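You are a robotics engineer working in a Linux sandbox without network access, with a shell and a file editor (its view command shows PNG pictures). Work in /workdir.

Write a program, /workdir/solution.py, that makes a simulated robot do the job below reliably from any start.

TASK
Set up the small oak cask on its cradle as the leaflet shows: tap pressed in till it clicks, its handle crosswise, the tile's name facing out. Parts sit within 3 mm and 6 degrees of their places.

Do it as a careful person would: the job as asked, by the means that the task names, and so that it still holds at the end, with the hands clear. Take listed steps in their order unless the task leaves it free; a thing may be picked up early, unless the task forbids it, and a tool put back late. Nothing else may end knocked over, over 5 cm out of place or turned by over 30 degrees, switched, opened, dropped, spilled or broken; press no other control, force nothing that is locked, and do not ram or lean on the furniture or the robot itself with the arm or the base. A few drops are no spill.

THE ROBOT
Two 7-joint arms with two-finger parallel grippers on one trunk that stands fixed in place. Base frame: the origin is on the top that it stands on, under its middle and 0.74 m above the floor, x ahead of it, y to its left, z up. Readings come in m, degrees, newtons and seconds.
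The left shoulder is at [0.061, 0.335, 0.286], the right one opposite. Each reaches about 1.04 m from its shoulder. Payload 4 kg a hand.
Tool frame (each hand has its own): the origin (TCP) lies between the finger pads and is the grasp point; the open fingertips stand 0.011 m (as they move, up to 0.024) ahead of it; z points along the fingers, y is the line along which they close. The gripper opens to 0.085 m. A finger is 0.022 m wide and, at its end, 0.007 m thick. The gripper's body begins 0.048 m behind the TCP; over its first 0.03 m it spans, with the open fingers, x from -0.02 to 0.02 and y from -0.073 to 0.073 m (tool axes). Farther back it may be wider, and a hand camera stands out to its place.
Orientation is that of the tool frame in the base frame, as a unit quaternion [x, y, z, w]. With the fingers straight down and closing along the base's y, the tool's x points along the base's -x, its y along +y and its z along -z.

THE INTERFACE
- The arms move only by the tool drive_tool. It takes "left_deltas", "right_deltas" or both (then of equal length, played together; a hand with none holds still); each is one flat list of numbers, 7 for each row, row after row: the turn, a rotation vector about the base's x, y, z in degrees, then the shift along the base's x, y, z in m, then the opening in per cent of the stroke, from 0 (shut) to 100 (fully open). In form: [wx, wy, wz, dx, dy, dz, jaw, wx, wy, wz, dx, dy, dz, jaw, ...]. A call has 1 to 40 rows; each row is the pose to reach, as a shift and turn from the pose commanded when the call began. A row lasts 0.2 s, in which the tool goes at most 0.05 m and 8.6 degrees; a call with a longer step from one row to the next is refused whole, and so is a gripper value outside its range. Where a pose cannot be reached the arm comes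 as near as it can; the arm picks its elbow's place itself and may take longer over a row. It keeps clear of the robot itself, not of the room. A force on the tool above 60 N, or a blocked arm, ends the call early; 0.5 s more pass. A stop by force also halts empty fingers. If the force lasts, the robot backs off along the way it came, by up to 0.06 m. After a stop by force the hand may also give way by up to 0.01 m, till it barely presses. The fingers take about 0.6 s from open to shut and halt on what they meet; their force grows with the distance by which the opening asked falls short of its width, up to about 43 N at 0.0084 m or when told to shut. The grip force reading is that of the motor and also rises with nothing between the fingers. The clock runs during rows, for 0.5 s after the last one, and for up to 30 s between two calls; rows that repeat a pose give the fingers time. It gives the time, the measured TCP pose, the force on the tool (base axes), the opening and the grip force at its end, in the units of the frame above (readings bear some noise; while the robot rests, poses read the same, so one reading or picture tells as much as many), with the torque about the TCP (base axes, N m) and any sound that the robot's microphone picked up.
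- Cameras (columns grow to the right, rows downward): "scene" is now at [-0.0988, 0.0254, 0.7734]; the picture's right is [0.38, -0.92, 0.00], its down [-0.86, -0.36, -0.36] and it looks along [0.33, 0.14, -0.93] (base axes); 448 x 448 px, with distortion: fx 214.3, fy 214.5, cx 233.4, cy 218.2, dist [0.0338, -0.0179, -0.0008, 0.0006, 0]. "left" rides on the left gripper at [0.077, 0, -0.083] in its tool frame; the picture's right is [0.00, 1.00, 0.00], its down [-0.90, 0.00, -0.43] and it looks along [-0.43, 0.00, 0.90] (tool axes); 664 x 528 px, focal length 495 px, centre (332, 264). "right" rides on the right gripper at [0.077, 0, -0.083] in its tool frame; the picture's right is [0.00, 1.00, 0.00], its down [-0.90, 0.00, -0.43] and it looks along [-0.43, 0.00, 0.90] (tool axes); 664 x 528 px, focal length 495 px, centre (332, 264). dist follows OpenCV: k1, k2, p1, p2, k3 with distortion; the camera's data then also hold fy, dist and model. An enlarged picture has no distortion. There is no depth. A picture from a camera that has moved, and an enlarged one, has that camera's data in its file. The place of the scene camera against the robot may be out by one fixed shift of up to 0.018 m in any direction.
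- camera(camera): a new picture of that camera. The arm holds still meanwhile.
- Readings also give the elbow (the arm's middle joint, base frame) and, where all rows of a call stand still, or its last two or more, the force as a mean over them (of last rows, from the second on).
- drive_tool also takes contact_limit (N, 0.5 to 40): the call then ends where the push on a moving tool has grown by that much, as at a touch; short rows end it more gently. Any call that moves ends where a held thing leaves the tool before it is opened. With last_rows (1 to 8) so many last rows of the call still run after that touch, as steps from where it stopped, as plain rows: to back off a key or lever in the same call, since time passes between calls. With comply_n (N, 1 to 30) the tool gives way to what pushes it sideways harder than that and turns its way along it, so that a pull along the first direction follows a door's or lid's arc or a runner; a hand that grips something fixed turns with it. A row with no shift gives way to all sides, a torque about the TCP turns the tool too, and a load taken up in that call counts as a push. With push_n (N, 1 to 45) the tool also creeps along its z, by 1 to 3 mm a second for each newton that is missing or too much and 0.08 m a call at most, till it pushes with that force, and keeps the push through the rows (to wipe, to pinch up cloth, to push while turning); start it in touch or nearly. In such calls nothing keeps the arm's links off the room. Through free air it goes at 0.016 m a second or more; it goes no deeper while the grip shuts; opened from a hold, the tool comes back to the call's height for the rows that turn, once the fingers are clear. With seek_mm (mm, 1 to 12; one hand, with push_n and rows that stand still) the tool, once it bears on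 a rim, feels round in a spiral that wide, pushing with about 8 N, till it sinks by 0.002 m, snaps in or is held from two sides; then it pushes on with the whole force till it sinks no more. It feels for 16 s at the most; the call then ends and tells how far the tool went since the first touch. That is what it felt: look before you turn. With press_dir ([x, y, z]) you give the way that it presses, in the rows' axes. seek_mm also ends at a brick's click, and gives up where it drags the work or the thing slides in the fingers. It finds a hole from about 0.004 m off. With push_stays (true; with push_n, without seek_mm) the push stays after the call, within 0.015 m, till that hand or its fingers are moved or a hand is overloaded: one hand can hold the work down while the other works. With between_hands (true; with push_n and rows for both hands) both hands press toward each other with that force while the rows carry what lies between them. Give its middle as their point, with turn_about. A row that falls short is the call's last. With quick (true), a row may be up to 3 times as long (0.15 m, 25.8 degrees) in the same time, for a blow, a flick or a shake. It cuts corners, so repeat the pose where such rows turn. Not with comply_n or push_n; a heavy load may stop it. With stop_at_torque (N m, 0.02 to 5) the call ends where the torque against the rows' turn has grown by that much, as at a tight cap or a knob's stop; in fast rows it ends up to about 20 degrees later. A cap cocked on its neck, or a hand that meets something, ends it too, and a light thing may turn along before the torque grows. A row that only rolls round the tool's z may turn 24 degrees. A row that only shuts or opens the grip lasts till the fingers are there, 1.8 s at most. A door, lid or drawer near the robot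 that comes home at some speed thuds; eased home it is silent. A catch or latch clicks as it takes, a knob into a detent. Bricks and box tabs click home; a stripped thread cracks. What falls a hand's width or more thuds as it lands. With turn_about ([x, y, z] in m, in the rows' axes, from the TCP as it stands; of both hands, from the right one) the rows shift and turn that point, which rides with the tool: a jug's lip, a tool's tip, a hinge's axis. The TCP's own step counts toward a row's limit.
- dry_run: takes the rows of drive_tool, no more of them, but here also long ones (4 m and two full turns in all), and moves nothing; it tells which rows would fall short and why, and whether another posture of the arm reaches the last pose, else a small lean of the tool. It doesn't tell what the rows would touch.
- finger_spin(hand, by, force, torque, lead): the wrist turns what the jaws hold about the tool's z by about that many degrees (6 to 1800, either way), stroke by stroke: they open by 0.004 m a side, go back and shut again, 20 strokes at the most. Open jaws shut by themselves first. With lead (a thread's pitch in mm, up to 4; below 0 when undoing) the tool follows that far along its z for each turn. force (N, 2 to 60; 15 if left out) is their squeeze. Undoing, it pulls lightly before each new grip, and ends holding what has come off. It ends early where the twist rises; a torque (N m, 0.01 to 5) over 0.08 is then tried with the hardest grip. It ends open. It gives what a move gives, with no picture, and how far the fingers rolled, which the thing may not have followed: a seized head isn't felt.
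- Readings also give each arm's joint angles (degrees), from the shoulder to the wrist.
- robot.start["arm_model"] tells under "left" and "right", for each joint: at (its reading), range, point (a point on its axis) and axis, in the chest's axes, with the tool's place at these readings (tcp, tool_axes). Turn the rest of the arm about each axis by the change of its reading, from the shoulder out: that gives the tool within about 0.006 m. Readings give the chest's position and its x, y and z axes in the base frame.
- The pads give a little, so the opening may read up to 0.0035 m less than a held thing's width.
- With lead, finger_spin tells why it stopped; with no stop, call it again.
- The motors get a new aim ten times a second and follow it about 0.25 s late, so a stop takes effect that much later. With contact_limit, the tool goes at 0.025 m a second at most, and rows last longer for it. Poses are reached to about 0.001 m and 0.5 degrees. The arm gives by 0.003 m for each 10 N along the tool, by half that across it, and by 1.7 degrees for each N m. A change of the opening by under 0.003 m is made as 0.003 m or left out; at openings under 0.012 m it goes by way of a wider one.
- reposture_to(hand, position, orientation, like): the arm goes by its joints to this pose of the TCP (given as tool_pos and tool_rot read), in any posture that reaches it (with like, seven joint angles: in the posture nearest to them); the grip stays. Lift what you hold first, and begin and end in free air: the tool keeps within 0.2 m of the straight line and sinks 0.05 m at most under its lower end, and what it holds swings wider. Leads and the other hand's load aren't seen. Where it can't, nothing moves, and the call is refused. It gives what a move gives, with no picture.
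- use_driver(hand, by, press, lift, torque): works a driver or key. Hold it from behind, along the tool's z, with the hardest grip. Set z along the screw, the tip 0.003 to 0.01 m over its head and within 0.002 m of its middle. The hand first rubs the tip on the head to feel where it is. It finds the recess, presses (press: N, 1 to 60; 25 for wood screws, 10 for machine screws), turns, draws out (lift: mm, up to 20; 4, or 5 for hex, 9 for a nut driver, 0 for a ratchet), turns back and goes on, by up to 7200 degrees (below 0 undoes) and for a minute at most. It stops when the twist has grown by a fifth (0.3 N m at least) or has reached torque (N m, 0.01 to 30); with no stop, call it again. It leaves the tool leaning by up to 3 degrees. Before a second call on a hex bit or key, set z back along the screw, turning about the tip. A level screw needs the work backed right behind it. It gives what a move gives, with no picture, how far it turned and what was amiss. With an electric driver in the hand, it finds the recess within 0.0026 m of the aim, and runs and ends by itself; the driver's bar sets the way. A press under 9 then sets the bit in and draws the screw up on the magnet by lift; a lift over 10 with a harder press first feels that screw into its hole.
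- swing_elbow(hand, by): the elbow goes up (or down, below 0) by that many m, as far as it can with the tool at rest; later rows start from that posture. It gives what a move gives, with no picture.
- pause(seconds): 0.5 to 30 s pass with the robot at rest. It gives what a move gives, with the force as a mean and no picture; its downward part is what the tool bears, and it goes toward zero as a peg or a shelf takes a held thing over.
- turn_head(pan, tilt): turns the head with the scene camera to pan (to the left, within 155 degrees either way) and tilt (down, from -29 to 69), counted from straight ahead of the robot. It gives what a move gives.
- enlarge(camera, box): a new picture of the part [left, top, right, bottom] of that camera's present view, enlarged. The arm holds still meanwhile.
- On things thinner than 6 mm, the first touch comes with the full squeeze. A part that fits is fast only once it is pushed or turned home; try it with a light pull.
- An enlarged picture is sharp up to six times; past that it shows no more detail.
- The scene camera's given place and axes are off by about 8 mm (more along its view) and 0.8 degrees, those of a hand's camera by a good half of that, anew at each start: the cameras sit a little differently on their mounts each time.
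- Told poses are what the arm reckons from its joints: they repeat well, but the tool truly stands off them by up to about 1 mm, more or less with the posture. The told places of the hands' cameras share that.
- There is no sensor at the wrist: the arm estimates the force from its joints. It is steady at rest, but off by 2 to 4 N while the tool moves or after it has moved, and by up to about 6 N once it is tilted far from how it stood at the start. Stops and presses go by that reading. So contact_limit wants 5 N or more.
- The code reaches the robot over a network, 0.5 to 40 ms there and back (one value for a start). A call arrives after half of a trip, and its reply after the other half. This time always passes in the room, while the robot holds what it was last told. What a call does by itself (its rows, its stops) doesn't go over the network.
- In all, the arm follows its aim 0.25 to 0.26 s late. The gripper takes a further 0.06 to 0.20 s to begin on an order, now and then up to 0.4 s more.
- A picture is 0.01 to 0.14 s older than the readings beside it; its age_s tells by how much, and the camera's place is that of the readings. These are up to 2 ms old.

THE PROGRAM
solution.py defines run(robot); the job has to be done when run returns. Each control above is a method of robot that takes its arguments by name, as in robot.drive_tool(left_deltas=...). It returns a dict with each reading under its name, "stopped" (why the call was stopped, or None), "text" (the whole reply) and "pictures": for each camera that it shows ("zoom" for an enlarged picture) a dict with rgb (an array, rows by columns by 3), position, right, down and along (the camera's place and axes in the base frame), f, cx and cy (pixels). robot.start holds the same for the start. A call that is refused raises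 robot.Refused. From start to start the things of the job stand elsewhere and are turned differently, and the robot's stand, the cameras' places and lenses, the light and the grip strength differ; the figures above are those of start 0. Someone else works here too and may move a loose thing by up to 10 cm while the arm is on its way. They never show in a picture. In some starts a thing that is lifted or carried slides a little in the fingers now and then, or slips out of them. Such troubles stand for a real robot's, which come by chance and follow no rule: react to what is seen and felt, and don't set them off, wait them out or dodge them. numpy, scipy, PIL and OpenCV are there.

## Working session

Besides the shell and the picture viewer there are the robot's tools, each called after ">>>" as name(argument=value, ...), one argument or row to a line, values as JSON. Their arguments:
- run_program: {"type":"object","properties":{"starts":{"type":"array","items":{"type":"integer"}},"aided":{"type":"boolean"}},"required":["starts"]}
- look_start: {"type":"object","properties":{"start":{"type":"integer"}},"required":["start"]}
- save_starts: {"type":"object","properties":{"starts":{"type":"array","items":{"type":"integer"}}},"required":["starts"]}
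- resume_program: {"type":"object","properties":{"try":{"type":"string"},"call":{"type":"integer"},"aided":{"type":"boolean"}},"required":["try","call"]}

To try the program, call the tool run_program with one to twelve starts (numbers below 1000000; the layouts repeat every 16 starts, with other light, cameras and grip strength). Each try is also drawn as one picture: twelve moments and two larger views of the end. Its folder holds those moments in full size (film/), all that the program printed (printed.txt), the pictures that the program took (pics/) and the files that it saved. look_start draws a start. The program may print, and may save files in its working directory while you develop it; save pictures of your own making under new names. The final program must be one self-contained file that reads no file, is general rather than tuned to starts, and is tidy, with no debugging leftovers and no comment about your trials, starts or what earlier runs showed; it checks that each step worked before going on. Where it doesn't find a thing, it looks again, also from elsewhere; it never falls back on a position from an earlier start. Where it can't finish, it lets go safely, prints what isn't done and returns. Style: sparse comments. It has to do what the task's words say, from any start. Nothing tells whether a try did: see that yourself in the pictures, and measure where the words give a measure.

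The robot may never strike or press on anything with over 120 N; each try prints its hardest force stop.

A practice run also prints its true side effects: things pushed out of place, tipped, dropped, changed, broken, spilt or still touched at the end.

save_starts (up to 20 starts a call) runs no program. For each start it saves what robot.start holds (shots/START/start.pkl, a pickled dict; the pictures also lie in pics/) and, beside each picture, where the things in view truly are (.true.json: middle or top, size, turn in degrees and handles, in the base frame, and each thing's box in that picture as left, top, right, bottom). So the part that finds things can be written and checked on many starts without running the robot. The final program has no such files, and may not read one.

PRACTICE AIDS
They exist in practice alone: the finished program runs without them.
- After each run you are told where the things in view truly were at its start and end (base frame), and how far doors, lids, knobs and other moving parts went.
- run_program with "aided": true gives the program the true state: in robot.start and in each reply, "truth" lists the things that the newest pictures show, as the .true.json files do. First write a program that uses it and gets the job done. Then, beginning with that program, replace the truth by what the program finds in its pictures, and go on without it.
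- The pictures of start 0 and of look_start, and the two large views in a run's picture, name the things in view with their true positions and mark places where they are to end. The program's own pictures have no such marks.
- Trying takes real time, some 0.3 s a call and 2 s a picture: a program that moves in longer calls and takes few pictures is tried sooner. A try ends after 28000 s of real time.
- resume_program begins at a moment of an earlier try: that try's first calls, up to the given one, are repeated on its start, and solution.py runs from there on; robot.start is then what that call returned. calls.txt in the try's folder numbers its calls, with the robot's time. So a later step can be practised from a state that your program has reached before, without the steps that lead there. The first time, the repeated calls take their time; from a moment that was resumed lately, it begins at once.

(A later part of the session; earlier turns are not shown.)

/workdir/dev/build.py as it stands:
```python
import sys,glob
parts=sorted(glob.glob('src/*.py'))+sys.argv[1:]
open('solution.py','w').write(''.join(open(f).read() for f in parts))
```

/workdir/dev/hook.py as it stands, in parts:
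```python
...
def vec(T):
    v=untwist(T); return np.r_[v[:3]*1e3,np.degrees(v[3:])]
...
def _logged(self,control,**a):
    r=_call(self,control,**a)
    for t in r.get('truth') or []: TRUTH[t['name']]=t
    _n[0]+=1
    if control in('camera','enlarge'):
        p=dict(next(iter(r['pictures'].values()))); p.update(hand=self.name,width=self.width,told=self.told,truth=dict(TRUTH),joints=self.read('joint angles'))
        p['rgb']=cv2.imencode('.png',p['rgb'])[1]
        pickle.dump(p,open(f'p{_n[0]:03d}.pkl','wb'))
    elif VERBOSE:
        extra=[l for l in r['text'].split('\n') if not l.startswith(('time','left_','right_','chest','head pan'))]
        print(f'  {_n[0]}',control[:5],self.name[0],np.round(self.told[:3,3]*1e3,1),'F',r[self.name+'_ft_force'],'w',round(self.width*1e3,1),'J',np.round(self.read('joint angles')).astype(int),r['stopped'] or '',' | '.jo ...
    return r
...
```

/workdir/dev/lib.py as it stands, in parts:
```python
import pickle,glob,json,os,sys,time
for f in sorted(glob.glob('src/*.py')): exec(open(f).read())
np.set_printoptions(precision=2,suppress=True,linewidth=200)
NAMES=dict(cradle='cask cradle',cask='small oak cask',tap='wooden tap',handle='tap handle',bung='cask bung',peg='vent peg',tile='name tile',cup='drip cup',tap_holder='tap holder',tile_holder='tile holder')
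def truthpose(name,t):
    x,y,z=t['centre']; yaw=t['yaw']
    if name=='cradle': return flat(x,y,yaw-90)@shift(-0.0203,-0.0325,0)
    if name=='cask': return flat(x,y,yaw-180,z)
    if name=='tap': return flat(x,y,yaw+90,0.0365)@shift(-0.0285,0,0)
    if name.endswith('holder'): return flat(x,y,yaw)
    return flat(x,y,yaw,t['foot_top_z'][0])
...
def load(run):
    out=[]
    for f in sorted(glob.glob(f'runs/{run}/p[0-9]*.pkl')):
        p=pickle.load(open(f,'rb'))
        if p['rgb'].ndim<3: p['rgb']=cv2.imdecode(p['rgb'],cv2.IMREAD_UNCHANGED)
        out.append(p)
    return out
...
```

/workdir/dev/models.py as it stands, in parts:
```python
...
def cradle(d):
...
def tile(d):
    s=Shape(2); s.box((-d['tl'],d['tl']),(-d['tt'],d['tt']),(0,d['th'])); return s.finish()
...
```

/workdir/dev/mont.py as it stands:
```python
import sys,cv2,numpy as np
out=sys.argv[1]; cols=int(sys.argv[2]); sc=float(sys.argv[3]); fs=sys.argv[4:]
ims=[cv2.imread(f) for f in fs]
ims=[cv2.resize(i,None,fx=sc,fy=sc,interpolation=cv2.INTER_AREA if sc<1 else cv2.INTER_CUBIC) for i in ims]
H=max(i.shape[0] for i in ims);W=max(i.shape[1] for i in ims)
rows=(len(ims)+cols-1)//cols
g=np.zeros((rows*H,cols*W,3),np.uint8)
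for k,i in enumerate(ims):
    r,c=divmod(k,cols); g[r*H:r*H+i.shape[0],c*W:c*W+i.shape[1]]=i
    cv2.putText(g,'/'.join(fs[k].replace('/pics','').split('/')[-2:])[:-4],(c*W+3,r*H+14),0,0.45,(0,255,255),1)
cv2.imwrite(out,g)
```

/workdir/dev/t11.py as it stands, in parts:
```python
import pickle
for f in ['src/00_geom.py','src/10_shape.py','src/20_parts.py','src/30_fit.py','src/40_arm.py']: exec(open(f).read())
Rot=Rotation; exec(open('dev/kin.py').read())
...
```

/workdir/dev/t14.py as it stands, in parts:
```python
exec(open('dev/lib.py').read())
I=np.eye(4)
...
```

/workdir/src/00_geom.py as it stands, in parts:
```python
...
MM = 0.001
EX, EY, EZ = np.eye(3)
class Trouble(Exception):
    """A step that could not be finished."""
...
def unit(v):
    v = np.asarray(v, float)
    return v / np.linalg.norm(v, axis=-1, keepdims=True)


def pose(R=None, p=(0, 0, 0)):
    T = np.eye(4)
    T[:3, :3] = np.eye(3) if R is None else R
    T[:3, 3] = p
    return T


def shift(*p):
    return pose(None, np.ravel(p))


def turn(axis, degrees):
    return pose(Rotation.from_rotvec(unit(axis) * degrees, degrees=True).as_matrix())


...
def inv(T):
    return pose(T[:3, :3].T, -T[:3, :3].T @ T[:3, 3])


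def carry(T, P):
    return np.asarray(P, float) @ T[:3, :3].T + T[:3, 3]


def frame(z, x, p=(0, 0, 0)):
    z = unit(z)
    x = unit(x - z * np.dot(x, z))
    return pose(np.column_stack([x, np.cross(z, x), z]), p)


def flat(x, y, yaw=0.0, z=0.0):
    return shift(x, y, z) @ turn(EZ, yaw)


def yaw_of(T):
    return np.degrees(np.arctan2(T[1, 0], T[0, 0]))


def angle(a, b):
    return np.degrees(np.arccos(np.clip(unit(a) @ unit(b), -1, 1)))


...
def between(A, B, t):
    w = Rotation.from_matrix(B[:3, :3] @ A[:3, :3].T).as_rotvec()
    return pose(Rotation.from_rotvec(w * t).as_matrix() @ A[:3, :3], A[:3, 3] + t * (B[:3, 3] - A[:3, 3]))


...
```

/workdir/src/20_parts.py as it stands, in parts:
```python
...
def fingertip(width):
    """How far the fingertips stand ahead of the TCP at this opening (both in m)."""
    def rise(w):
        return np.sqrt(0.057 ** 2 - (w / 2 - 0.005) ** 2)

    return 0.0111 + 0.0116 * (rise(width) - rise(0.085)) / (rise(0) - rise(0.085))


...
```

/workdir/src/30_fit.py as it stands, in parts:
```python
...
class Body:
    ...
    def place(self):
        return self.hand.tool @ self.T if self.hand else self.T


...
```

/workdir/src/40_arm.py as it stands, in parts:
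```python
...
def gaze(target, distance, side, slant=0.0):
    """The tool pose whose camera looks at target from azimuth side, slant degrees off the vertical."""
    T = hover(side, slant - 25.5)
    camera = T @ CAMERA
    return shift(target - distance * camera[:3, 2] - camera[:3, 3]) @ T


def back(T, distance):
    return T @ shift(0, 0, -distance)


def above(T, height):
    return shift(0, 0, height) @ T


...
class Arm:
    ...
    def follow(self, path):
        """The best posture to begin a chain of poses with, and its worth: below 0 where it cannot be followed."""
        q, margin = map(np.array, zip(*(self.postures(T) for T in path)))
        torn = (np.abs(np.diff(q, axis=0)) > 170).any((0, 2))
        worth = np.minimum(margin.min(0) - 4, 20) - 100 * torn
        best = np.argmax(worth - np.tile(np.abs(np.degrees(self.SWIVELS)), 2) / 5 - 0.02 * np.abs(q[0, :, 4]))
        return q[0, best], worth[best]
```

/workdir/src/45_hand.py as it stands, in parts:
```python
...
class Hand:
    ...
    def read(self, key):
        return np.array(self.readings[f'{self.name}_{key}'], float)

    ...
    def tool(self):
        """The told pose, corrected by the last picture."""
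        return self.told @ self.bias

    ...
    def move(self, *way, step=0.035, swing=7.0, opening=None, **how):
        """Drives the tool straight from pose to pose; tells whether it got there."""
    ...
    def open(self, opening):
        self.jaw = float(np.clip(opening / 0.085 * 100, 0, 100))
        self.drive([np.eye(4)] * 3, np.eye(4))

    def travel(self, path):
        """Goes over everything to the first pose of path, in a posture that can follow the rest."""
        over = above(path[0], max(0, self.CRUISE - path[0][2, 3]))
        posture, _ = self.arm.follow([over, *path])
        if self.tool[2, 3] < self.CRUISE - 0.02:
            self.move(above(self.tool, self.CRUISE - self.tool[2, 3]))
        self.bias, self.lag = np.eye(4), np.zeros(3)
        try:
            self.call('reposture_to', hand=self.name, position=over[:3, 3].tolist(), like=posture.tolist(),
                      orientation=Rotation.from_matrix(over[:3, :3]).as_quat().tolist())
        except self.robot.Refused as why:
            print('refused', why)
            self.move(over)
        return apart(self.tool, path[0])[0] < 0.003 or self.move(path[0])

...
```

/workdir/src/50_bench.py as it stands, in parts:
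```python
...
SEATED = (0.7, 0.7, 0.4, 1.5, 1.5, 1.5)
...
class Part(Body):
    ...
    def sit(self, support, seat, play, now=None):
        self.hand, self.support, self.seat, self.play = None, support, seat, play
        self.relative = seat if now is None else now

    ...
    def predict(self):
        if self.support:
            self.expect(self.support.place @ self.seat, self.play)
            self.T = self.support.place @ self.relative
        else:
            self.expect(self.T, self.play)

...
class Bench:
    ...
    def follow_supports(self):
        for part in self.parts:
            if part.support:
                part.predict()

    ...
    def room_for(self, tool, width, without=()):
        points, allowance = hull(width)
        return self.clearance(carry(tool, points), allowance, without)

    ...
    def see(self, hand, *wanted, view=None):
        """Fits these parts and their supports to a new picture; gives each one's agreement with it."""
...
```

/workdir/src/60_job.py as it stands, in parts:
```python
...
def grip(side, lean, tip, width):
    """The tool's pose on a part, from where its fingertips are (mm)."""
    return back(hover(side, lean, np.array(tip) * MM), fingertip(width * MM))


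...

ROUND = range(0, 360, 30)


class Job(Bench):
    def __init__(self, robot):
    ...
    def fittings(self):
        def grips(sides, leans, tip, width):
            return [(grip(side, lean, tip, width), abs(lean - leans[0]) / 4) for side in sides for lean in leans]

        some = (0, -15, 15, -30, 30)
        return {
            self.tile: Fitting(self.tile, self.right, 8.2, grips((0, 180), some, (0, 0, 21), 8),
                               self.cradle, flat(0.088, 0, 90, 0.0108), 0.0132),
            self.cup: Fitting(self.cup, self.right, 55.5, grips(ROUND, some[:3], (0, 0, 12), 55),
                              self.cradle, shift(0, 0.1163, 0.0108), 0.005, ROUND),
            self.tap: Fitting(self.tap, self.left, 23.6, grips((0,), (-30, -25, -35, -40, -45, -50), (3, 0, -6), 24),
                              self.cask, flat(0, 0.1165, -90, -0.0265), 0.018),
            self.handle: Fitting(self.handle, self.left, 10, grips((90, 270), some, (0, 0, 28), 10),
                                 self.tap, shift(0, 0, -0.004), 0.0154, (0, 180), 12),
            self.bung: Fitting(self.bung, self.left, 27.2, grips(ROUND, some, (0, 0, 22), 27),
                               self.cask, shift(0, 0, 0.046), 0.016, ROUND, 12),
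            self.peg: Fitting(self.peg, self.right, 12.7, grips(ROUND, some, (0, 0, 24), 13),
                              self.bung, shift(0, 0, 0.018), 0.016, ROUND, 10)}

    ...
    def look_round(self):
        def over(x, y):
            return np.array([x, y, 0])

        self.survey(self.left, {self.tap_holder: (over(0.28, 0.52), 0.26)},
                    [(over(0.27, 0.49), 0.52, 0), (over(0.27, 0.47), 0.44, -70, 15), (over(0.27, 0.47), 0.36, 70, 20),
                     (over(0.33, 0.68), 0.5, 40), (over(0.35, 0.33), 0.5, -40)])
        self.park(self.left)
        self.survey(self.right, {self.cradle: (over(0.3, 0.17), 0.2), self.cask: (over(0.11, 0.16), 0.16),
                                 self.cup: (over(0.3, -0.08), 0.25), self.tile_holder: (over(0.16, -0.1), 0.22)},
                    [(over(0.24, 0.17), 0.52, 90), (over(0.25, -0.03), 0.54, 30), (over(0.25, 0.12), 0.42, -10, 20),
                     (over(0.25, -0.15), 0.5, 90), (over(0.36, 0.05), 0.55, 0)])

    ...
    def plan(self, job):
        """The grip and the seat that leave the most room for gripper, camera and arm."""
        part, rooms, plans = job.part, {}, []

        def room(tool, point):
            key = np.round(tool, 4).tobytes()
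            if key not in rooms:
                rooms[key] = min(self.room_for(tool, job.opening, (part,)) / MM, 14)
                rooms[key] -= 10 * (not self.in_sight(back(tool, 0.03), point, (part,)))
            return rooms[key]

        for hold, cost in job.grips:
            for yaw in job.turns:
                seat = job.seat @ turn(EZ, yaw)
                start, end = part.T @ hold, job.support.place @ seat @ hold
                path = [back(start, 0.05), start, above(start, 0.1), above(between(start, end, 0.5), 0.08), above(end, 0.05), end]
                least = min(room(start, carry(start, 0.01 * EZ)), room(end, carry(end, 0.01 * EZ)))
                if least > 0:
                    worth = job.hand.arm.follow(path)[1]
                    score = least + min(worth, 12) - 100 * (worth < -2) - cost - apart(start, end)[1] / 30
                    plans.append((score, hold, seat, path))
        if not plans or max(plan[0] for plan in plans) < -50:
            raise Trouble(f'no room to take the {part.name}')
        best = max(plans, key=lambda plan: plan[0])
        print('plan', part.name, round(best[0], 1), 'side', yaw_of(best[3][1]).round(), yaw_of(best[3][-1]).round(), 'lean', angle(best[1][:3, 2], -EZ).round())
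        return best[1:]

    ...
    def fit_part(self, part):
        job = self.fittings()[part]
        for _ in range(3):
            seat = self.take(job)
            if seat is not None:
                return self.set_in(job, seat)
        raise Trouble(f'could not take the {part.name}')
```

```bash
cd /workdir && sed -n '/plan/,$p' runs/011_start1/log.txt | cut -c1-200; python3 dev/mont.py dev/m.png 4 0.7 runs/011_start1/v*.jpg
```

```text
plan tile 17.3 side -122.0 -90.0 lean 15.0
  17 repos r [158.2 -92.5 290.1] F [2.2, -0.6, 0.7] w 85.1 J [ 133   28   98  107  -21   91 -151]  
  18 drive r [159.4 -92.4 105. ] F [-0.2, -0.8, 1.1] w 85.1 J [ 114   43   75  126  -41   65 -135]  right joints allow a turn about the tool's z of: [0.0, -360.0]
19 see r slack [-0.04  0.11  0.04  0.01  0.    0.  ]
      tile holder 1.00 moved [ 0.06  0.67 -0.   -0.   -0.    0.05] 
      tile 0.95 moved [-0.31  0.68  0.08 -0.29 -0.44  0.07] seat [-0.37  0.03  0.08 -0.29 -0.44  0.02]
  20 drive r [153.8 -95.6  91.2] F [1.0, -0.6, 0.7] w 30.8 J [ 113   43   72  128  -42   62 -135]  right joints allow a turn about the tool's z of: [0.0, -360.0]
  21 drive r [ 149.9 -103.4   57. ] F [0.0, -0.2, 1.7] w 30.8 J [ 108   44   63  131  -47   54 -133]  right joints allow a turn about the tool's z of: [0.0, -360.0]
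22 see r slack [-0.04 -0.13 -0.04  0.04 -0.    0.  ]
      tile holder 0.96 moved [-0.76  0.3  -0.   -0.   -0.01  0.04] 
      tile 1.00 moved [-0.01  0.31  0.    0.24  0.73 -0.02] seat [ 0.38  0.06  0.09 -0.05  0.3  -0.04]
  23 drive r [ 149.9 -103.4   57. ] F [0.5, -1.2, 2.5] w 8.0 J [ 109   44   63  131  -47   54 -133]  right joints allow a turn about the tool's z of: [0.0, -360.0]
  24 drive r [ 149.7 -104.    81.7] F [0.5, -0.5, -0.4] w 8.0 J [ 112   41   67  130  -42   57 -136]  right joints allow a turn about the tool's z of: [10.0, -360.0]
  25 drive r [424.6 175.5  91.7] F [0.2, -0.5, -0.1] w 8.0 J [  72   69   51   40  -36   93 -132]  right joints allow a turn about the tool's z of: [50.0, -330.0]
26 see r slack [-0.05 -0.1   0.47 -0.06  0.02  0.01]
      cradle 0.55 moved [-1.3   0.23  0.   -0.01 -0.01  0.08] 
      tile 0.82 moved [-0.1   0.12 -0.52  0.29 -0.4  -0.34] inhand [-5.36  0.07 43.25]
  27 drive r [422.7 175.7  73.1] F [0.6, -0.9, 1.3] w 8.0 J [  72   70   51   42  -36   91 -131]  right joints allow a turn about the tool's z of: [50.0, -330.0]
28 see r slack [ 0.02 -0.11  0.52 -0.04  0.04  0.01]
      cradle 0.63 moved [ 0.22  0.14  0.   -0.01 -0.01 -0.12] 
      tile 0.79 moved [ 0.17 -0.04 -0.03  0.02 -0.02 -0.03] inhand [-5.32  0.04 43.21]
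  29 drive r [422.8 175.7  69.5] F [1.3, 0.4, 0.6] w 8.0 J [  72   70   51   42  -36   90 -131]  right joints allow a turn about the tool's z of: [50.0, -330.0]
  30 drive r [423.3 175.6  57.1] F [0.5, -1.4, 1.6] w 8.0 J [  72   72   52   42  -38   91 -131] stopped in row 12 (right hand): the force on the tool changed by as much as was asked; the commanded po
left [-0.45 -0.25  2.83  0.12  0.43  0.04]
31 see r slack [ 0.02 -0.1   0.55 -0.04  0.04  0.01]
      cradle 0.75 moved [ 0.39 -0.1   0.   -0.01 -0.01  0.03] 
      tile 0.78 moved [-0.24 -0.21  0.21 -0.02  0.04 -0.09] inhand [-5.3   0.08 43.16]
  32 drive r [423.3 175.6  57. ] F [1.2, -0.8, 0.5] w 22.4 J [  72   72   52   42  -38   91 -131]  right joints allow a turn about the tool's z of: [50.0, -330.0]
  33 drive r [422.6 187.4 100.4] F [-0.3, -0.3, 0.2] w 22.4 J [  70   71   52   34  -37   98 -134]  right joints allow a turn about the tool's z of: [40.0, -320.0]
34 see r slack [-0.09 -0.34  1.01  0.03 -0.02 -0.  ]
      cradle 0.61 moved [ 0.27 -0.03  0.01 -0.   -0.01 -0.04] 
      tile 1.00 moved [ 1.15  0.29 -1.61  0.67 -2.37  0.49] seat [ 0.6   0.49  1.38  0.79 -1.93  0.45]
plan cup 26.0 side 90.0 90.0 lean 0.0
  35 drive r [422.4 188.  219. ] F [-0.1, 0.2, 0.0] w 22.4 J [  62   69   49    7  -38  118 -142]  right hand out of reach, approached as far as the arm can: row 5 (row 5: joint 6 at its end (1 is at 
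  36 repos r [379.  -94.9 290.2] F [1.0, 0.0, 0.3] w 22.4 J [37 13  1 94  0 72 54]  
  37 drive r [379.3 -94.8  80.7] F [0.1, -0.3, 0.4] w 22.4 J [ 36  31  -1 114   1  35  53]  right joints allow a turn about the tool's z of: [290.0, -180.0]
38 see r slack [ 0.04 -0.19  0.42  0.04 -0.01 -0.01]
      cup 0.93 moved [-0.97  0.26  0.   -0.   -0.   -0.  ] 
  39 drive r [377.5 -94.6  65.7] F [0.7, -1.4, 1.1] w 77.9 J [ 36  32  -1 115   1  32  53]  right joints allow a turn about the tool's z of: [290.0, -180.0]
  40 drive r [377.4 -94.7  30.6] F [-0.2, -1.0, 1.1] w 77.9 J [ 36  37  -1 116   1  27  53]  right joints allow a turn about the tool's z of: [290.0, -180.0]
41 see r slack [-0.01 -0.21  0.44  0.03 -0.03 -0.01]
      cup 0.90 moved [ 0.24  0.12  0.   -0.   -0.01  0.  ] 
  42 drive r [377.5 -94.7  30.9] F [-0.4, -0.9, 1.5] w 54.0 J [ 36  37  -1 116   1  27  53]  right joints allow a turn about the tool's z of: [290.0, -180.0]
  43 drive r [377.2 -94.8  55.5] F [0.4, -0.6, -0.6] w 54.0 J [ 35  34  -1 115   1  31  53]  right joints allow a turn about the tool's z of: [290.0, -180.0]
  44 drive r [334.9 286.1  71.3] F [0.5, 0.0, -0.1] w 54.0 J [66 63  0 44  0 73 24]  right joints allow a turn about the tool's z of: [220.0, -160.0]
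45 see r slack [ 0.01 -0.09  0.13 -0.04  0.01  0.  ]
      cradle 0.63 moved [-0.29 -0.58  0.    0.01  0.   -0.08] 
      cup 0.86 moved [-0.16  0.32  0.49 -0.1   0.01 -0.01] inhand [ 0.41  0.02 30.93]
  46 drive r [335.4 285.4  52.7] F [0.0, 0.2, 0.4] w 54.0 J [66 64  0 46  0 70 24]  right joints allow a turn about the tool's z of: [220.0, -170.0]
47 see r slack [ 0.01  0.03 -0.08 -0.02  0.01  0.  ]
      cradle 0.48 moved [-0.22 -0.25 -0.    0.    0.    0.04] 
      cup 0.82 moved [ 0.06 -0.15  0.01  0.09 -0.03  0.01] inhand [ 0.47  0.02 30.88]
  48 drive r [335.8 285.7  47.9] F [-0.1, -1.6, 0.7] w 54.0 J [66 65  0 46  0 70 24]  right joints allow a turn about the tool's z of: [220.0, -170.0]
  49 drive r [335.9 285.7  43.1] F [-0.1, -1.8, 1.8] w 54.0 J [66 65  0 46  0 69 24] stopped in row 10 (right hand): the force on the tool changed by as much as was asked; the commanded pose now lies 
left [ 0.78  0.25  1.94 -0.06 -0.07  0.04]
50 see r slack [-0.02  0.12 -0.22 -0.02  0.    0.  ]
      cradle 0.48 moved [ 0.4   0.32 -0.   -0.    0.   -0.01] 
      cup 0.82 moved [-0.38  0.56  0.54  0.03  0.07  0.01] inhand [ 0.54  0.   30.8 ]
  51 drive r [335.9 285.8  43.1] F [0.3, -1.3, 1.2] w 69.2 J [66 65  0 46  0 69 24]  right joints allow a turn about the tool's z of: [220.0, -170.0]
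  52 drive r [336.  285.8  88.6] F [-0.4, 0.1, 0.6] w 69.2 J [66 62  0 43  0 74 24]  right joints allow a turn about the tool's z of: [220.0, -160.0]
53 see r slack [-0.12 -0.09  0.3   0.02 -0.03 -0.01]
      cradle 0.76 moved [-0.85  0.03  0.    0.   -0.   -0.09] 
      cup 0.91 moved [-0.12 -0.38 -0.73  0.04  0.05 -0.12] seat [0.52 0.08 1.75 0.01 0.05 0.03]
```

View /workdir/dev/m.png

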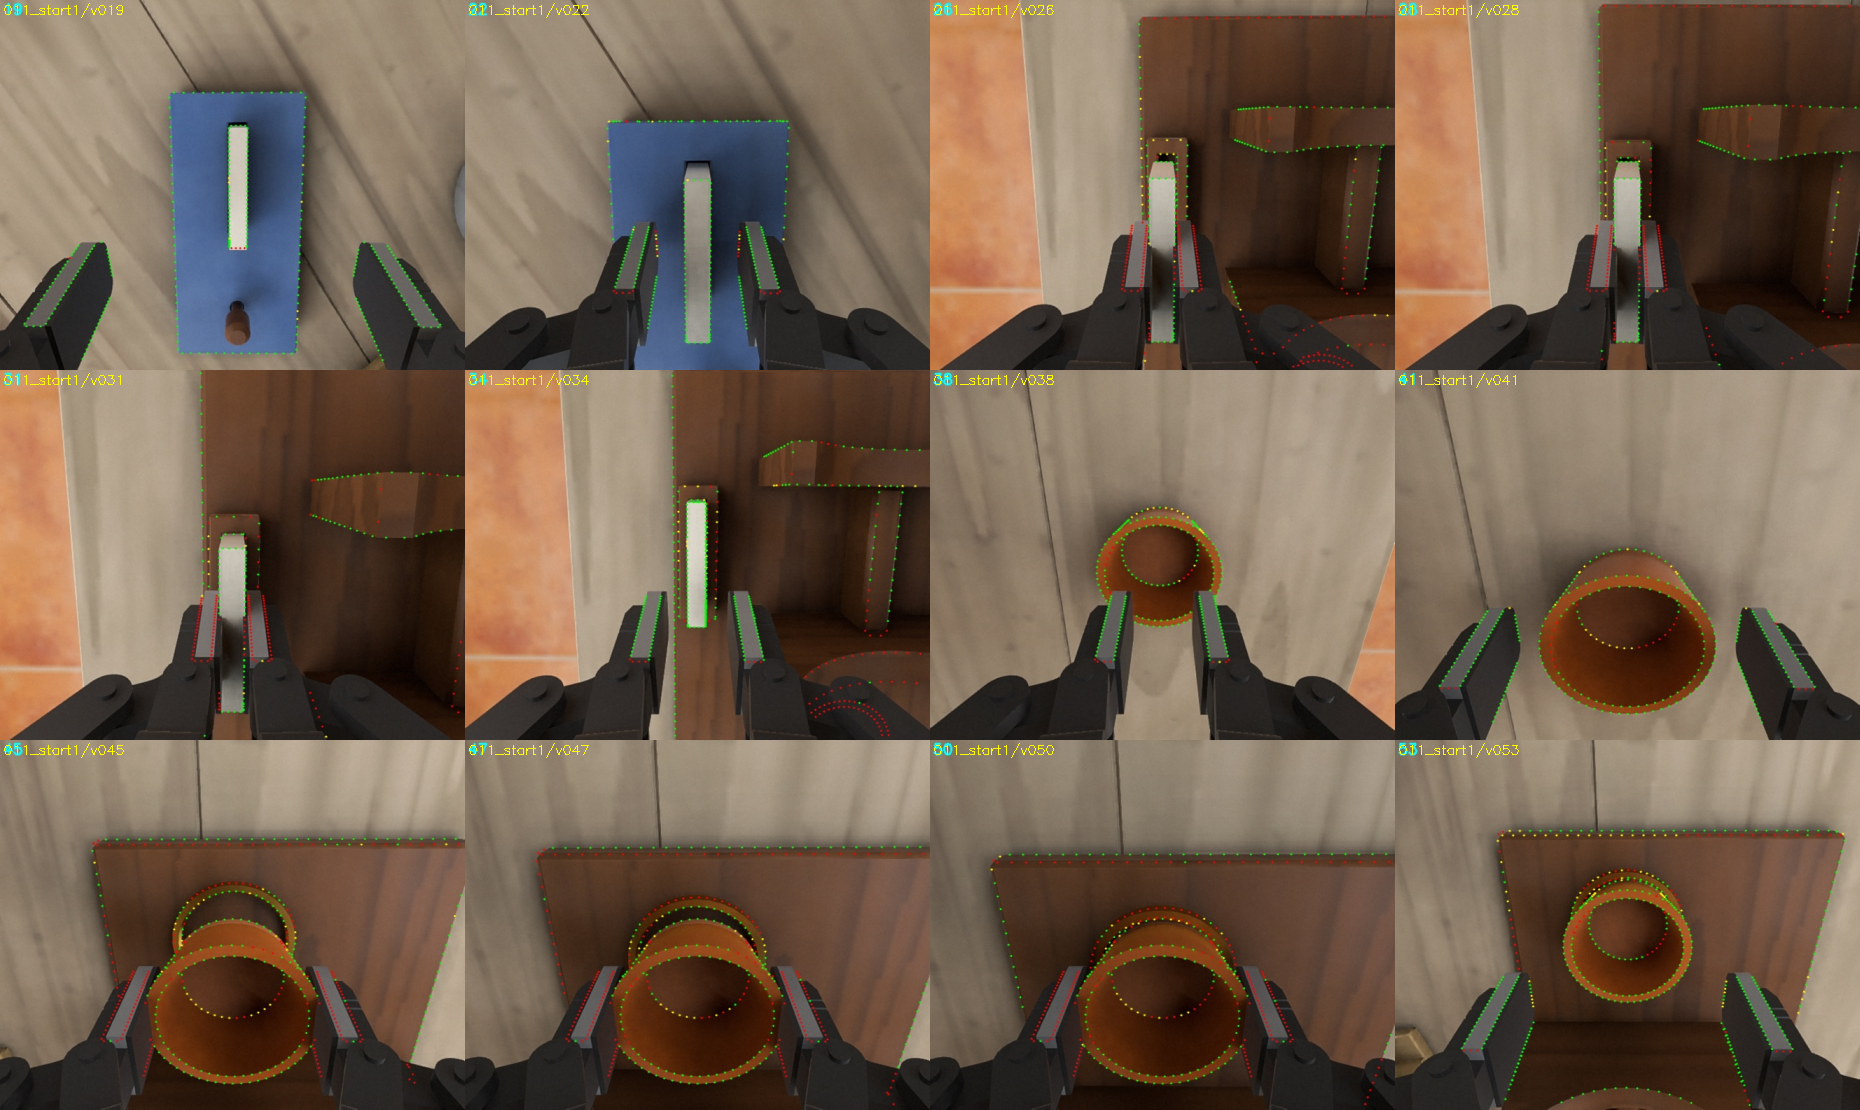

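```bash
cd /workdir && grep -m1 "stopped in row" runs/011_start1/log.txt; python3 dev/mont.py dev/m.png 2 1.3 start0/pics/000_right.png start0/pics/000_left.png; cat start0/pics/000_right.json | head -c 600
```

```text
  30 drive r [423.3 175.6  57.1] F [0.5, -1.4, 1.6] w 8.0 J [  72   72   52   42  -38   91 -131] stopped in row 12 (right hand): the force on the tool changed by as much as was asked; the commanded pose now lies on the row's line, as far along as the tool got right joints allow a turn about the tool's z of: [50.0, -330.0] | stopped in row 12 (right hand): the force on the tool changed by as much as was asked; the commanded pose now lies on the row's line, as far along as the tool got
{"position": [0.3005, 0.0054, 0.3755], "right": [-0.0007, 1.0, 0.0018], "down": [0.9017, -0.0002, 0.4326], "along": [0.4326, 0.0019, -0.9017], "f": 494.7, "cx": 332.0, "cy": 264.0, "age_s": 0.038}
```

View /workdir/dev/m.png

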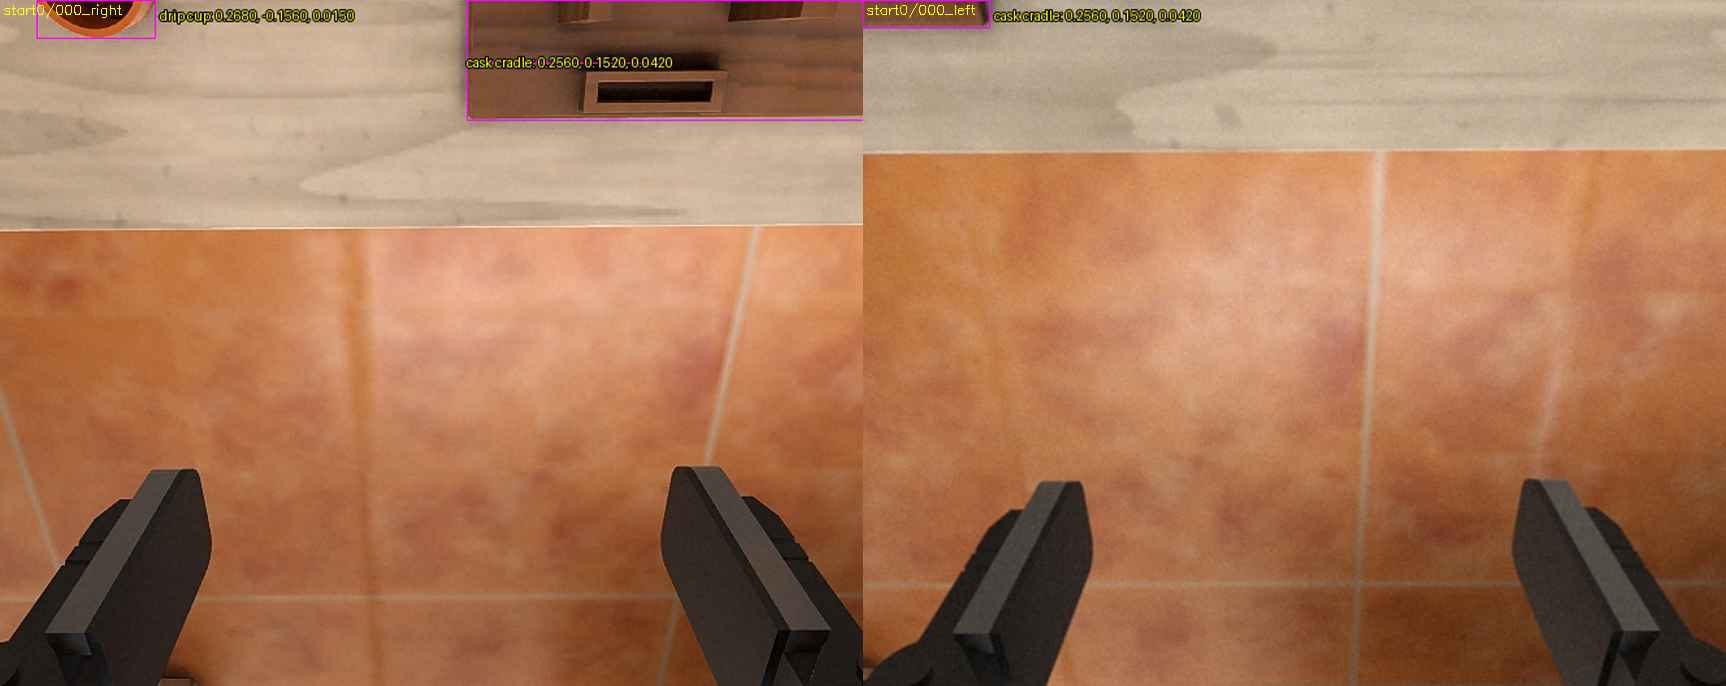

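```bash
cd /workdir && python3 - <<'E'
s=open('src/40_arm.py').read()
s=s.replace("""        worth = np.minimum(margin.min(0) - 4, 20) - 100 * torn
        best = np.argmax(worth - np.tile(np.abs(np.degrees(self.SWIVELS)), 2) / 5 - 0.02 * np.abs(q[0, :, 4]))
        return q[0, best], worth[best]
""","""        least = margin.min(0) - 3
        worth = np.minimum(least, 15) - 100 * (torn | (least < 0))
        worth -= np.tile(np.abs(np.degrees(self.SWIVELS)), 2) / 4 + 0.02 * np.abs(q[0, :, 4])
        return q[0, worth.argmax()], worth.max()
""").replace("and its worth: below 0 where","and its worth: below -50 where")
open('src/40_arm.py','w').write(s)
s=open('src/45_hand.py').read()
s=s.replace("""            self.move(above(self.tool, self.CRUISE - self.tool[2, 3]))
""","""            self.rise()
""")
s=s.replace("""    def travel(self, path):""","""    def rise(self):
        \"\"\"Goes up to cruising height, drawing in where the arm is stretched.\"\"\"
        top = above(self.tool, self.CRUISE - self.tool[2, 3])
        wrist = back(top, self.arm.reach)[:3, 3] - self.arm.shoulder
        excess = max(0, np.linalg.norm(wrist) - 0.66)
        self.move(between(self.tool, top, 0.3), shift(-1.2 * excess * unit(wrist * [1, 1, 0])) @ top)

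    def travel(self, path):""")
open('src/45_hand.py','w').write(s)
s=open('src/60_job.py').read()
s=s.replace("score = least + min(worth, 12) - 100 * (worth < -2) - cost","score = least + worth - cost")
s=s.replace("flat(0.088, 0, 90, 0.0108), 0.0132","flat(0.088, 0, 90, 0.014), 0.01").replace("shift(0, 0.1163, 0.0108), 0.005","shift(0, 0.1163, 0.012), 0.004")
open('src/60_job.py','w').write(s)
s=open('dev/hook.py').read()
s=s.replace("('time','left_','right_','chest','head pan')","('time','left_','right_','chest','head pan','left joints','right joints','stopped')").replace("r['stopped'] or ''","(r['stopped'] or '')[:75]")
open('dev/hook.py','w').write(s)
E
cat > src/65_cask.py <<'E'

    # ------------------------------------------------------------ the cask

    def chime_grip(self, slew):
        """The tool's pose pinching the top of the rim at the cask's blind end, slewed to the front."""
        a = np.radians(slew)
        tip = np.array([-slew ** 2 / 270, -71.9 - 6.3 * np.sin(a) + 4.7 * np.cos(a), 49.3]) * MM
        ahead = np.array([-np.sin(a), np.cos(a), 0])
        return back(frame(ahead, np.cross(ahead, EZ), tip), fingertip(0.01))

    def plan_cask(self):
        plans = []
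        for slew in range(10, 56, 5):
            hold = self.chime_grip(slew)
            start, end = self.cask.T @ hold, self.cradle.T @ SADDLE @ inv(SAG) @ hold
            near = back(start, 0.03)
            path = [above(self.cradle.T @ SADDLE @ hold, 0.125), above(near, 0.225 - near[2, 3]), near, start,
                    above(start, 0.06), above(end, 0.05), end]
            room = min(self.room_for(T, 0.024, (self.cask,)) for T in (near, start, end)) / MM
            worth = self.right.arm.follow(path)[1]
            print('   slew', slew, round(room, 1), round(worth, 1))
            plans.append((2 * min(room, 8) - 100 * (room < 0) + min(worth, 5) - slew / 3, hold, path))
        score, hold, path = max(plans, key=lambda plan: plan[0])
        if score < -60:
            raise Trouble('no room to take the cask')
        return hold, path

    def watch_cask(self):
        self.left.travel([gaze(carry(self.cradle.T, (0, 0.04, 0.11)), 0.34, 65, 45)])

    def seat_cask(self):
        hand, cask = self.right, self.cask
        self.watch_cask()
        self.see(self.left, self.cradle, cask)
        hold, path = self.plan_cask()
        hand.travel(path)
        hand.move(*path[1:3], opening=0.024)
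        self.see(hand, cask)
        hand.move(back(cask.T @ hold, 0.018), step=0.006)
        self.see(hand, cask)
        hand.move(cask.T @ hold, step=0.004)
        self.see(hand, cask)
        hand.open(0)
        cask.sit(None, None, (2, 2, 3, 2, 3, 2))
        cask.hand, cask.T = hand, inv(hand.tool) @ cask.T @ SAG
        hand.move(above(hand.tool, 0.06), step=0.006)
        self.see(hand, cask)

        def tool_at(height):
            return above(self.cradle.T @ SADDLE, height) @ inv(cask.T)

        level = flat(*cask.place[:2, 3], yaw_of(cask.place), 0.175) @ inv(cask.T)
        hand.move(level, tool_at(0.056), tool_at(0.035), step=0.015, swing=3)
        self.see(hand, cask)
        self.see(self.left, self.cradle, cask)
        hand.move(tool_at(0.008), step=0.006, swing=2)
        self.see(self.left, self.cradle, cask)
        hand.move(tool_at(0.003), step=0.003)
        hand.move(tool_at(-0.002), step=0.002)
        self.see(self.left, self.cradle, cask)
        now = inv(self.cradle.T) @ cask.place
        hand.open(0.024)
        cask.sit(self.cradle, SADDLE, (0.5, 4, 1, 0.5, 5, 0.5), now)
        cask.predict()
        hand.move(shift(-0.03 * cask.T[:3, 1]) @ hand.tool, step=0.006)
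        self.see(self.left, cask)
E
python3 - <<'E'
s=open('/workdir/src/60_job.py').read()
s=s.replace("ROUND = range(0, 360, 30)\n","ROUND = range(0, 360, 30)\nSADDLE = shift(0, 0, 0.1185)\nSAG = shift(0, -0.074, 0.049) @ turn(EX, -12) @ shift(0, 0.074, -0.049)\n")
open('/workdir/src/60_job.py','w').write(s)
E
cat > dev/e8.py <<'E'

def run(robot):
    j=Job(robot); j.look_round()
    print(vec(j.left.mount.T),vec(j.right.mount.T))
    j.fit_part(j.tile); j.fit_part(j.cup); print('CASK'); j.seat_cask()
E
cat > dev/t15.py <<'E'
exec(open('dev/lib.py').read())
def mkjob(i):
    class R: pass
    r=R(); r.start=pickle.load(open(f'shots/{i}/start.pkl','rb')); T={}
    for f in glob.glob(f'shots/{i}/pics/*.true.json'):
        for t in json.load(open(f))['things']: T[t['name']]=t
    if i==11: T['tile holder']=dict(centre=[.133,-.044,0],yaw=96)
    j=Job(r)
    for n in ('cradle','cask','cup','tile_holder','tap_holder'): getattr(j,n).T=truthpose(n,T[NAMES[n]])
    j.follow_supports(); return j
def put(j,p):
    f=j.fittings()[p]; p.sit(f.support,f.seat,SEATED); j.follow_supports()
if __name__=='__main__':
  P=print
  for i in range(16):
    j=mkjob(i); out=[]
    print=lambda *a: out.append(' '.join(map(str,a)).strip().replace('slew ','').replace('plan ','').replace('.0 ',' '))
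    for p in (j.tile,j.cup,j.cask,j.tap,j.handle,j.bung,j.peg):
        try:
            if p is j.cask:
                k=len(out); h,_=j.plan_cask(); s=round(angle(h[:3,2],EY)); out[k:]=['cask '+o for o in out[k:] if o.startswith(str(s))]
            else: j.plan(j.fittings()[p])
        except Trouble as e: out.append('!!'+str(e))
        if p is j.cask: p.sit(j.cradle,SADDLE,SEATED); j.follow_supports()
        else: put(j,p)
    P(i,' | '.join(out).replace('side ','').replace('lean ','L'))
E
python3 dev/t15.py
```

```text
Traceback (most recent call last):
  File "/workdir/dev/t15.py", line 1, in <module>
    exec(open('dev/lib.py').read())
    ~~~~^^^^^^^^^^^^^^^^^^^^^^^^^^^
  File "<string>", line 2, in <module>
  File "<string>", line 4
    def chime_grip(self, slew):
IndentationError: unexpected indent
```

```bash
cd /workdir && sed -i "s|^for f in sorted(glob.glob('src/\*.py')): exec(open(f).read())|exec(''.join(open(f).read() for f in sorted(glob.glob('src/*.py'))))|" dev/lib.py && python3 dev/t15.py
```

```text
0 tile 22.2 103 90 L15.0 | cup 24.9 65 60 L15.0 | cask 45 16.3 9.7 | !!no room to take the tap | handle 14.1 17 -0 L15.0 | bung 24.8 47 60 L15.0 | vent peg 28.6 103 90 L0.0
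1 tile 21.7 58 90 L15.0 | cup 28.9 92 90 L0.0 | cask 10 18.4 4.5 | tap 27.1 -70 -90 L30.0 | handle 17.8 20 -0 L0.0 | bung 28.7 110 120 L0.0 | vent peg 28.9 58 60 L0.0
2 tile 27.8 127 90 L0.0 | cup 28.7 -98 -90 L0.0 | cask 10 18.3 10.8 | tap 26.5 -69 -90 L25.0 | handle 17.8 21 -0 L0.0 | bung 28.7 111 120 L0.0 | vent peg 28.8 7 -0 L0.0
3 tile 28.4 73 90 L0.0 | cup 28.7 -99 -90 L0.0 | cask 15 18.4 3.8 | tap 24.9 -84 -90 L30.0 | handle 13.1 6 -0 L15.0 | bung 25 66 60 L15.0 | vent peg 28.6 103 90 L0.0
4 tile 22.3 76 90 L15.0 | cup 28.8 97 90 L0.0 | cask 20 22.8 11.0 | tap 18.8 -73 -90 L30.0 | handle 14.1 17 -0 L15.0 | bung 28.6 107 120 L0.0 | vent peg 28.5 76 90 L0.0
5 tile 22.2 101 90 L15.0 | cup 28.7 98 90 L0.0 | cask 35 18.3 3.8 | tap 8.5 -61 -90 L40.0 | handle 13.8 29 -0 L15.0 | bung 25.1 29 30 L15.0 | vent peg 28.6 101 90 L0.0
6 tile 17.7 114 90 L15.0 | cup 28.7 98 90 L0.0 | cask 30 18.3 7.8 | tap 10 -119 -90 L30.0 | handle 13.5 -29 -0 L15.0 | bung 29 61 60 L0.0 | vent peg 24.8 24 30 L15.0
7 tile 24.7 88 90 L0.0 | cup 28.7 99 90 L0.0 | cask 15 8 5.8 | tap 4.1 -53 -90 L45.0 | handle 12 37 -0 L15.0 | bung 25 67 60 L15.0 | vent peg 28.9 118 120 L0.0
8 tile 7 74 90 L30.0 | cup 28.5 76 90 L0.0 | cask 15 5.1 2.0 | !!no room to take the tap | handle 13.4 38 -0 L15.0 | bung 25 38 30 L15.0 | vent peg 24.6 104 90 L15.0
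9 tile 22.7 86 90 L15.0 | cup 28.5 -53 -60 L0.0 | cask 35 18.3 6.3 | tap 11.9 -65 -90 L30.0 | handle 17.7 25 -0 L0.0 | bung 28.8 -95 -90 L0.0 | vent peg 28.9 116 120 L0.0
10 tile 8.1 110 90 L15.0 | cup 28.6 103 90 L0.0 | cask 15 18.3 9.7 | tap 6.5 -55 -90 L45.0 | handle 13.5 35 -0 L15.0 | bung 25.1 35 30 L15.0 | vent peg 24.9 80 90 L15.0
11 tile 24 96 90 L0.0 | cup 24.6 96 90 L0.0 | cask 35 18.4 5.0 | tap 27.2 -71 -90 L30.0 | handle 14 19 -0 L15.0 | bung 28.6 109 120 L0.0 | vent peg 28.8 -174 180 L0.0
12 tile 16 115 90 L15.0 | cup 28.9 94 90 L0.0 | cask 35 18.3 9.7 | tap 9.8 -121 -90 L30.0 | handle 13.4 -31 -0 L15.0 | bung 29 59 60 L0.0 | vent peg 25 85 90 L15.0
13 tile 22 67 90 L15.0 | cup 28.6 102 90 L0.0 | cask 35 15.2 9.8 | tap 12.7 -85 -90 L30.0 | handle 14.5 5 -0 L15.0 | bung 26 -55 -60 L0.0 | vent peg 28.8 67 60 L0.0
14 tile 22.6 84 90 L15.0 | cup 28.6 -63 -60 L0.0 | cask 55 18.3 6.8 | tap 12.2 -69 -90 L30.0 | handle 14 21 -0 L15.0 | bung 24.9 51 60 L15.0 | vent peg 28.8 144 150 L0.0
15 tile 24.9 -85 -90 L0.0 | cup 24.6 97 90 L0.0 | cask 55 7.3 -0.4 | tap 25.1 -110 -90 L30.0 | handle 13.8 -20 -0 L15.0 | bung 28.7 70 60 L0.0 | vent peg 28.8 -175 180 L0.0
```

```bash
cd /workdir && python3 - <<'E'
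s=open('src/65_cask.py').read()
s=s.replace("""            near = back(start, 0.03)
            path = [above(self.cradle.T @ SADDLE @ hold, 0.125), above(near, 0.225 - near[2, 3]), near, start,
                    above(start, 0.06), above(end, 0.05), end]
""","""            near = back(start, 0.025)
            via = pose((turn(EZ, 20) @ near)[:3, :3], near[:3, 3] + [0.03, 0, 0.075])
            path = [above(self.cradle.T @ SADDLE @ hold, 0.125), via, near, start,
                    above(start, 0.03), above(self.cask.T @ inv(SAG) @ hold, 0.1), above(end, 0.05), end]
""")
s=s.replace("hand.move(above(hand.tool, 0.06), step=0.006)","hand.move(above(hand.tool, 0.03), step=0.005)")
s=s.replace("""        hand.move(back(cask.T @ hold, 0.018), step=0.006)
        self.see(hand, cask)
""","")
open('src/65_cask.py','w').write(s)
s=open('src/60_job.py').read()
s=s.replace("""        some = (0, -15, 15, -30, 30)
""","""        some = (0, -15, 15, -30, 30)
        on_tap = grips((180,), (20, 15, 25, 10, 30), (0, 0, -7), 24) + grips((0,), (-30, -35, -40, -45), (3, 0, -6), 24)
        on_tap += [(turn(EX, roll) @ grip(180, lean, (26 + 0.3 * lean, 0, abs(roll) / 3 - 9), 19), 10 + abs(roll) / 2)
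                   for roll in (-15, -11, -7, 7, 11, 15) for lean in (10, 15, 20)]
""").replace("grips((0,), (-30, -25, -35, -40, -45, -50), (3, 0, -6), 24),","on_tap,")
s=s.replace("'lean', angle(best[1][:3, 2], -EZ).round())","'lean', angle(best[1][:3, 2], -EZ).round(), 'roll', np.degrees(np.arcsin(best[1][2,1])).round())")
open('src/60_job.py','w').write(s)
s=open('dev/t15.py').read()
s=s.replace(".replace('lean ','L'))",".replace('lean ','L').replace(' roll 0.0','').replace(' roll -0.0',''))")
open('dev/t15.py','w').write(s)
E
python3 dev/t15.py | cut -d'|' -f1,3,4,5; python3 dev/build.py dev/hook.py dev/e8.py
```

```text
0 tile 22.2 103 90 L15 | cask 40 15 6.6 | tap -2.2 111 94 L21 roll -15.0 | handle 14.1 17 -0 L15 
1 tile 21.7 58 90 L15 | cask 10 18.4 9.5 | tap 27.9 110 90 L20 | handle 17.8 20 -0 L0 
2 tile 27.8 127 90 L0 | cask 10 18.3 10.8 | tap 27.8 111 90 L20 | handle 17.8 21 -0 L0 
3 tile 28.4 73 90 L0 | cask 10 18.4 3.8 | tap 24.9 -84 -90 L30 | handle 13.1 6 -0 L15 
4 tile 22.3 76 90 L15 | cask 15 23.3 9.8 | tap 18.8 -73 -90 L30 | handle 14.1 17 -0 L15 
5 tile 22.2 101 90 L15 | cask 35 18.3 9.7 | tap 8.5 -61 -90 L40 | handle 13.8 29 -0 L15 
6 tile 17.7 114 90 L15 | cask 25 18.3 5.8 | tap 13.2 61 90 L20 | handle 13.5 -29 -0 L15 
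7 tile 24.7 88 90 L0 | cask 15 8 8.3 | tap 4.1 -53 -90 L45 | handle 12 37 -0 L15 
8 tile 7 74 90 L30 | cask 15 1.9 2.0 | tap 0.1 132 94 L21 roll -15.0 | handle 13.4 38 -0 L15 
9 tile 22.7 86 90 L15 | cask 30 18.4 4.5 | tap 13.1 115 90 L10 | handle 17.7 25 -0 L0 
10 tile 8.1 110 90 L15 | cask 10 18.3 8.0 | tap 6.5 -55 -90 L45 | handle 13.5 35 -0 L15 
11 tile 24 96 90 L0 | cask 30 18.4 4.2 | tap 27.2 -71 -90 L30 | handle 14 19 -0 L15 
12 tile 16 115 90 L15 | cask 30 18.3 9.5 | tap 13.1 59 90 L20 | handle 13.4 -31 -0 L15 
13 tile 22 67 90 L15 | cask 30 13.4 8.4 | tap 13.7 95 90 L15 | handle 14.5 5 -0 L15 
14 tile 22.6 84 90 L15 | cask 50 12.8 5.1 | tap 12.2 -69 -90 L30 | handle 14 21 -0 L15 
15 tile 24.9 -85 -90 L0 | cask 55 7.3 3.6 | tap 25.1 -110 -90 L30 | handle 13.8 -20 -0 L15 
```

>>> run_program(
  starts=[0,15],
  aided=true,
)

```text
start 0: the program ran to its end; ended at 148 s after 76 calls; force stops 0; side effects: none; picture: runs/012_start0/film.png
truly, at the start (base frame, m): cask cradle middle [0.256, 0.152, 0.042], turned 90.0 degrees; name tile middle [0.155, -0.102, 0.034], turned 103.0 degrees; drip cup middle [0.268, -0.156, 0.015], turned 95.0 degrees; small oak cask middle [0.086, 0.16, 0.074], turned 174.0 degrees; tap handle middle [0.243, 0.448, 0.032], turned 107.0 degrees; cask bung middle [0.227, 0.5, 0.031], turned 107.0 degrees; wooden tap middle [0.268, 0.369, 0.028], turned -163.0 degrees; tap holder middle [0.249, 0.429, 0.012], turned 107.0 degrees; tile holder middle [0.148, -0.073, 0.012], turned 103.0 degrees; cask chock middle [0.086, 0.16, 0.02], turned 84.0 degrees
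truly, at the end (base frame, m): cask cradle middle [0.256, 0.153, 0.042], turned 90.0 degrees; name tile middle [0.324, 0.12, 0.034], turned 90.0 degrees; drip cup middle [0.234, 0.236, 0.027], turned 94.0 degrees; small oak cask middle [0.235, 0.121, 0.118], turned -180.0 degrees; tap handle middle [0.243, 0.448, 0.032], turned 107.0 degrees; cask bung middle [0.227, 0.5, 0.031], turned 107.0 degrees; wooden tap middle [0.268, 0.369, 0.028], turned -163.0 degrees; tile holder middle [0.148, -0.073, 0.012], turned 103.0 degrees; cask chock middle [0.086, 0.158, 0.02], turned 84.0 degrees; tap holder middle [0.249, 0.429, 0.012], turned 107.0 degrees

start 15: the program ran to its end; ended at 144 s after 74 calls; force stops 0; side effects: none; picture: runs/012_start15/film.png
truly, at the start (base frame, m): cask cradle middle [0.306, 0.252, 0.042], turned 90.0 degrees; name tile middle [0.132, -0.07, 0.034], turned 95.0 degrees; drip cup middle [0.225, 0.01, 0.015], turned 67.0 degrees; small oak cask middle [0.11, 0.17, 0.074], turned 158.0 degrees; tap handle middle [0.32, 0.534, 0.032], turned 70.0 degrees; cask bung middle [0.339, 0.586, 0.031], turned 70.0 degrees; vent peg middle [0.125, 0.005, 0.033], turned 95.0 degrees; wooden tap middle [0.292, 0.457, 0.028], turned 160.0 degrees; tap holder middle [0.313, 0.516, 0.012], turned 70.0 degrees; tile holder middle [0.129, -0.04, 0.012], turned 95.0 degrees
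truly, at the end (base frame, m): cask cradle middle [0.306, 0.253, 0.042], turned 90.0 degrees; name tile middle [0.373, 0.221, 0.034], turned 90.0 degrees; drip cup middle [0.286, 0.337, 0.027], turned 68.0 degrees; small oak cask middle [0.285, 0.221, 0.118], turned 180.0 degrees; tap handle middle [0.32, 0.534, 0.032], turned 70.0 degrees; cask bung middle [0.339, 0.586, 0.031], turned 70.0 degrees; vent peg middle [0.125, 0.005, 0.033], turned 95.0 degrees; wooden tap middle [0.292, 0.457, 0.028], turned 160.0 degrees; cask chock middle [0.109, 0.17, 0.02], turned 68.0 degrees; tile holder middle [0.129, -0.04, 0.012], turned 95.0 degrees; tap holder middle [0.313, 0.516, 0.012], turned 70.0 degrees
```

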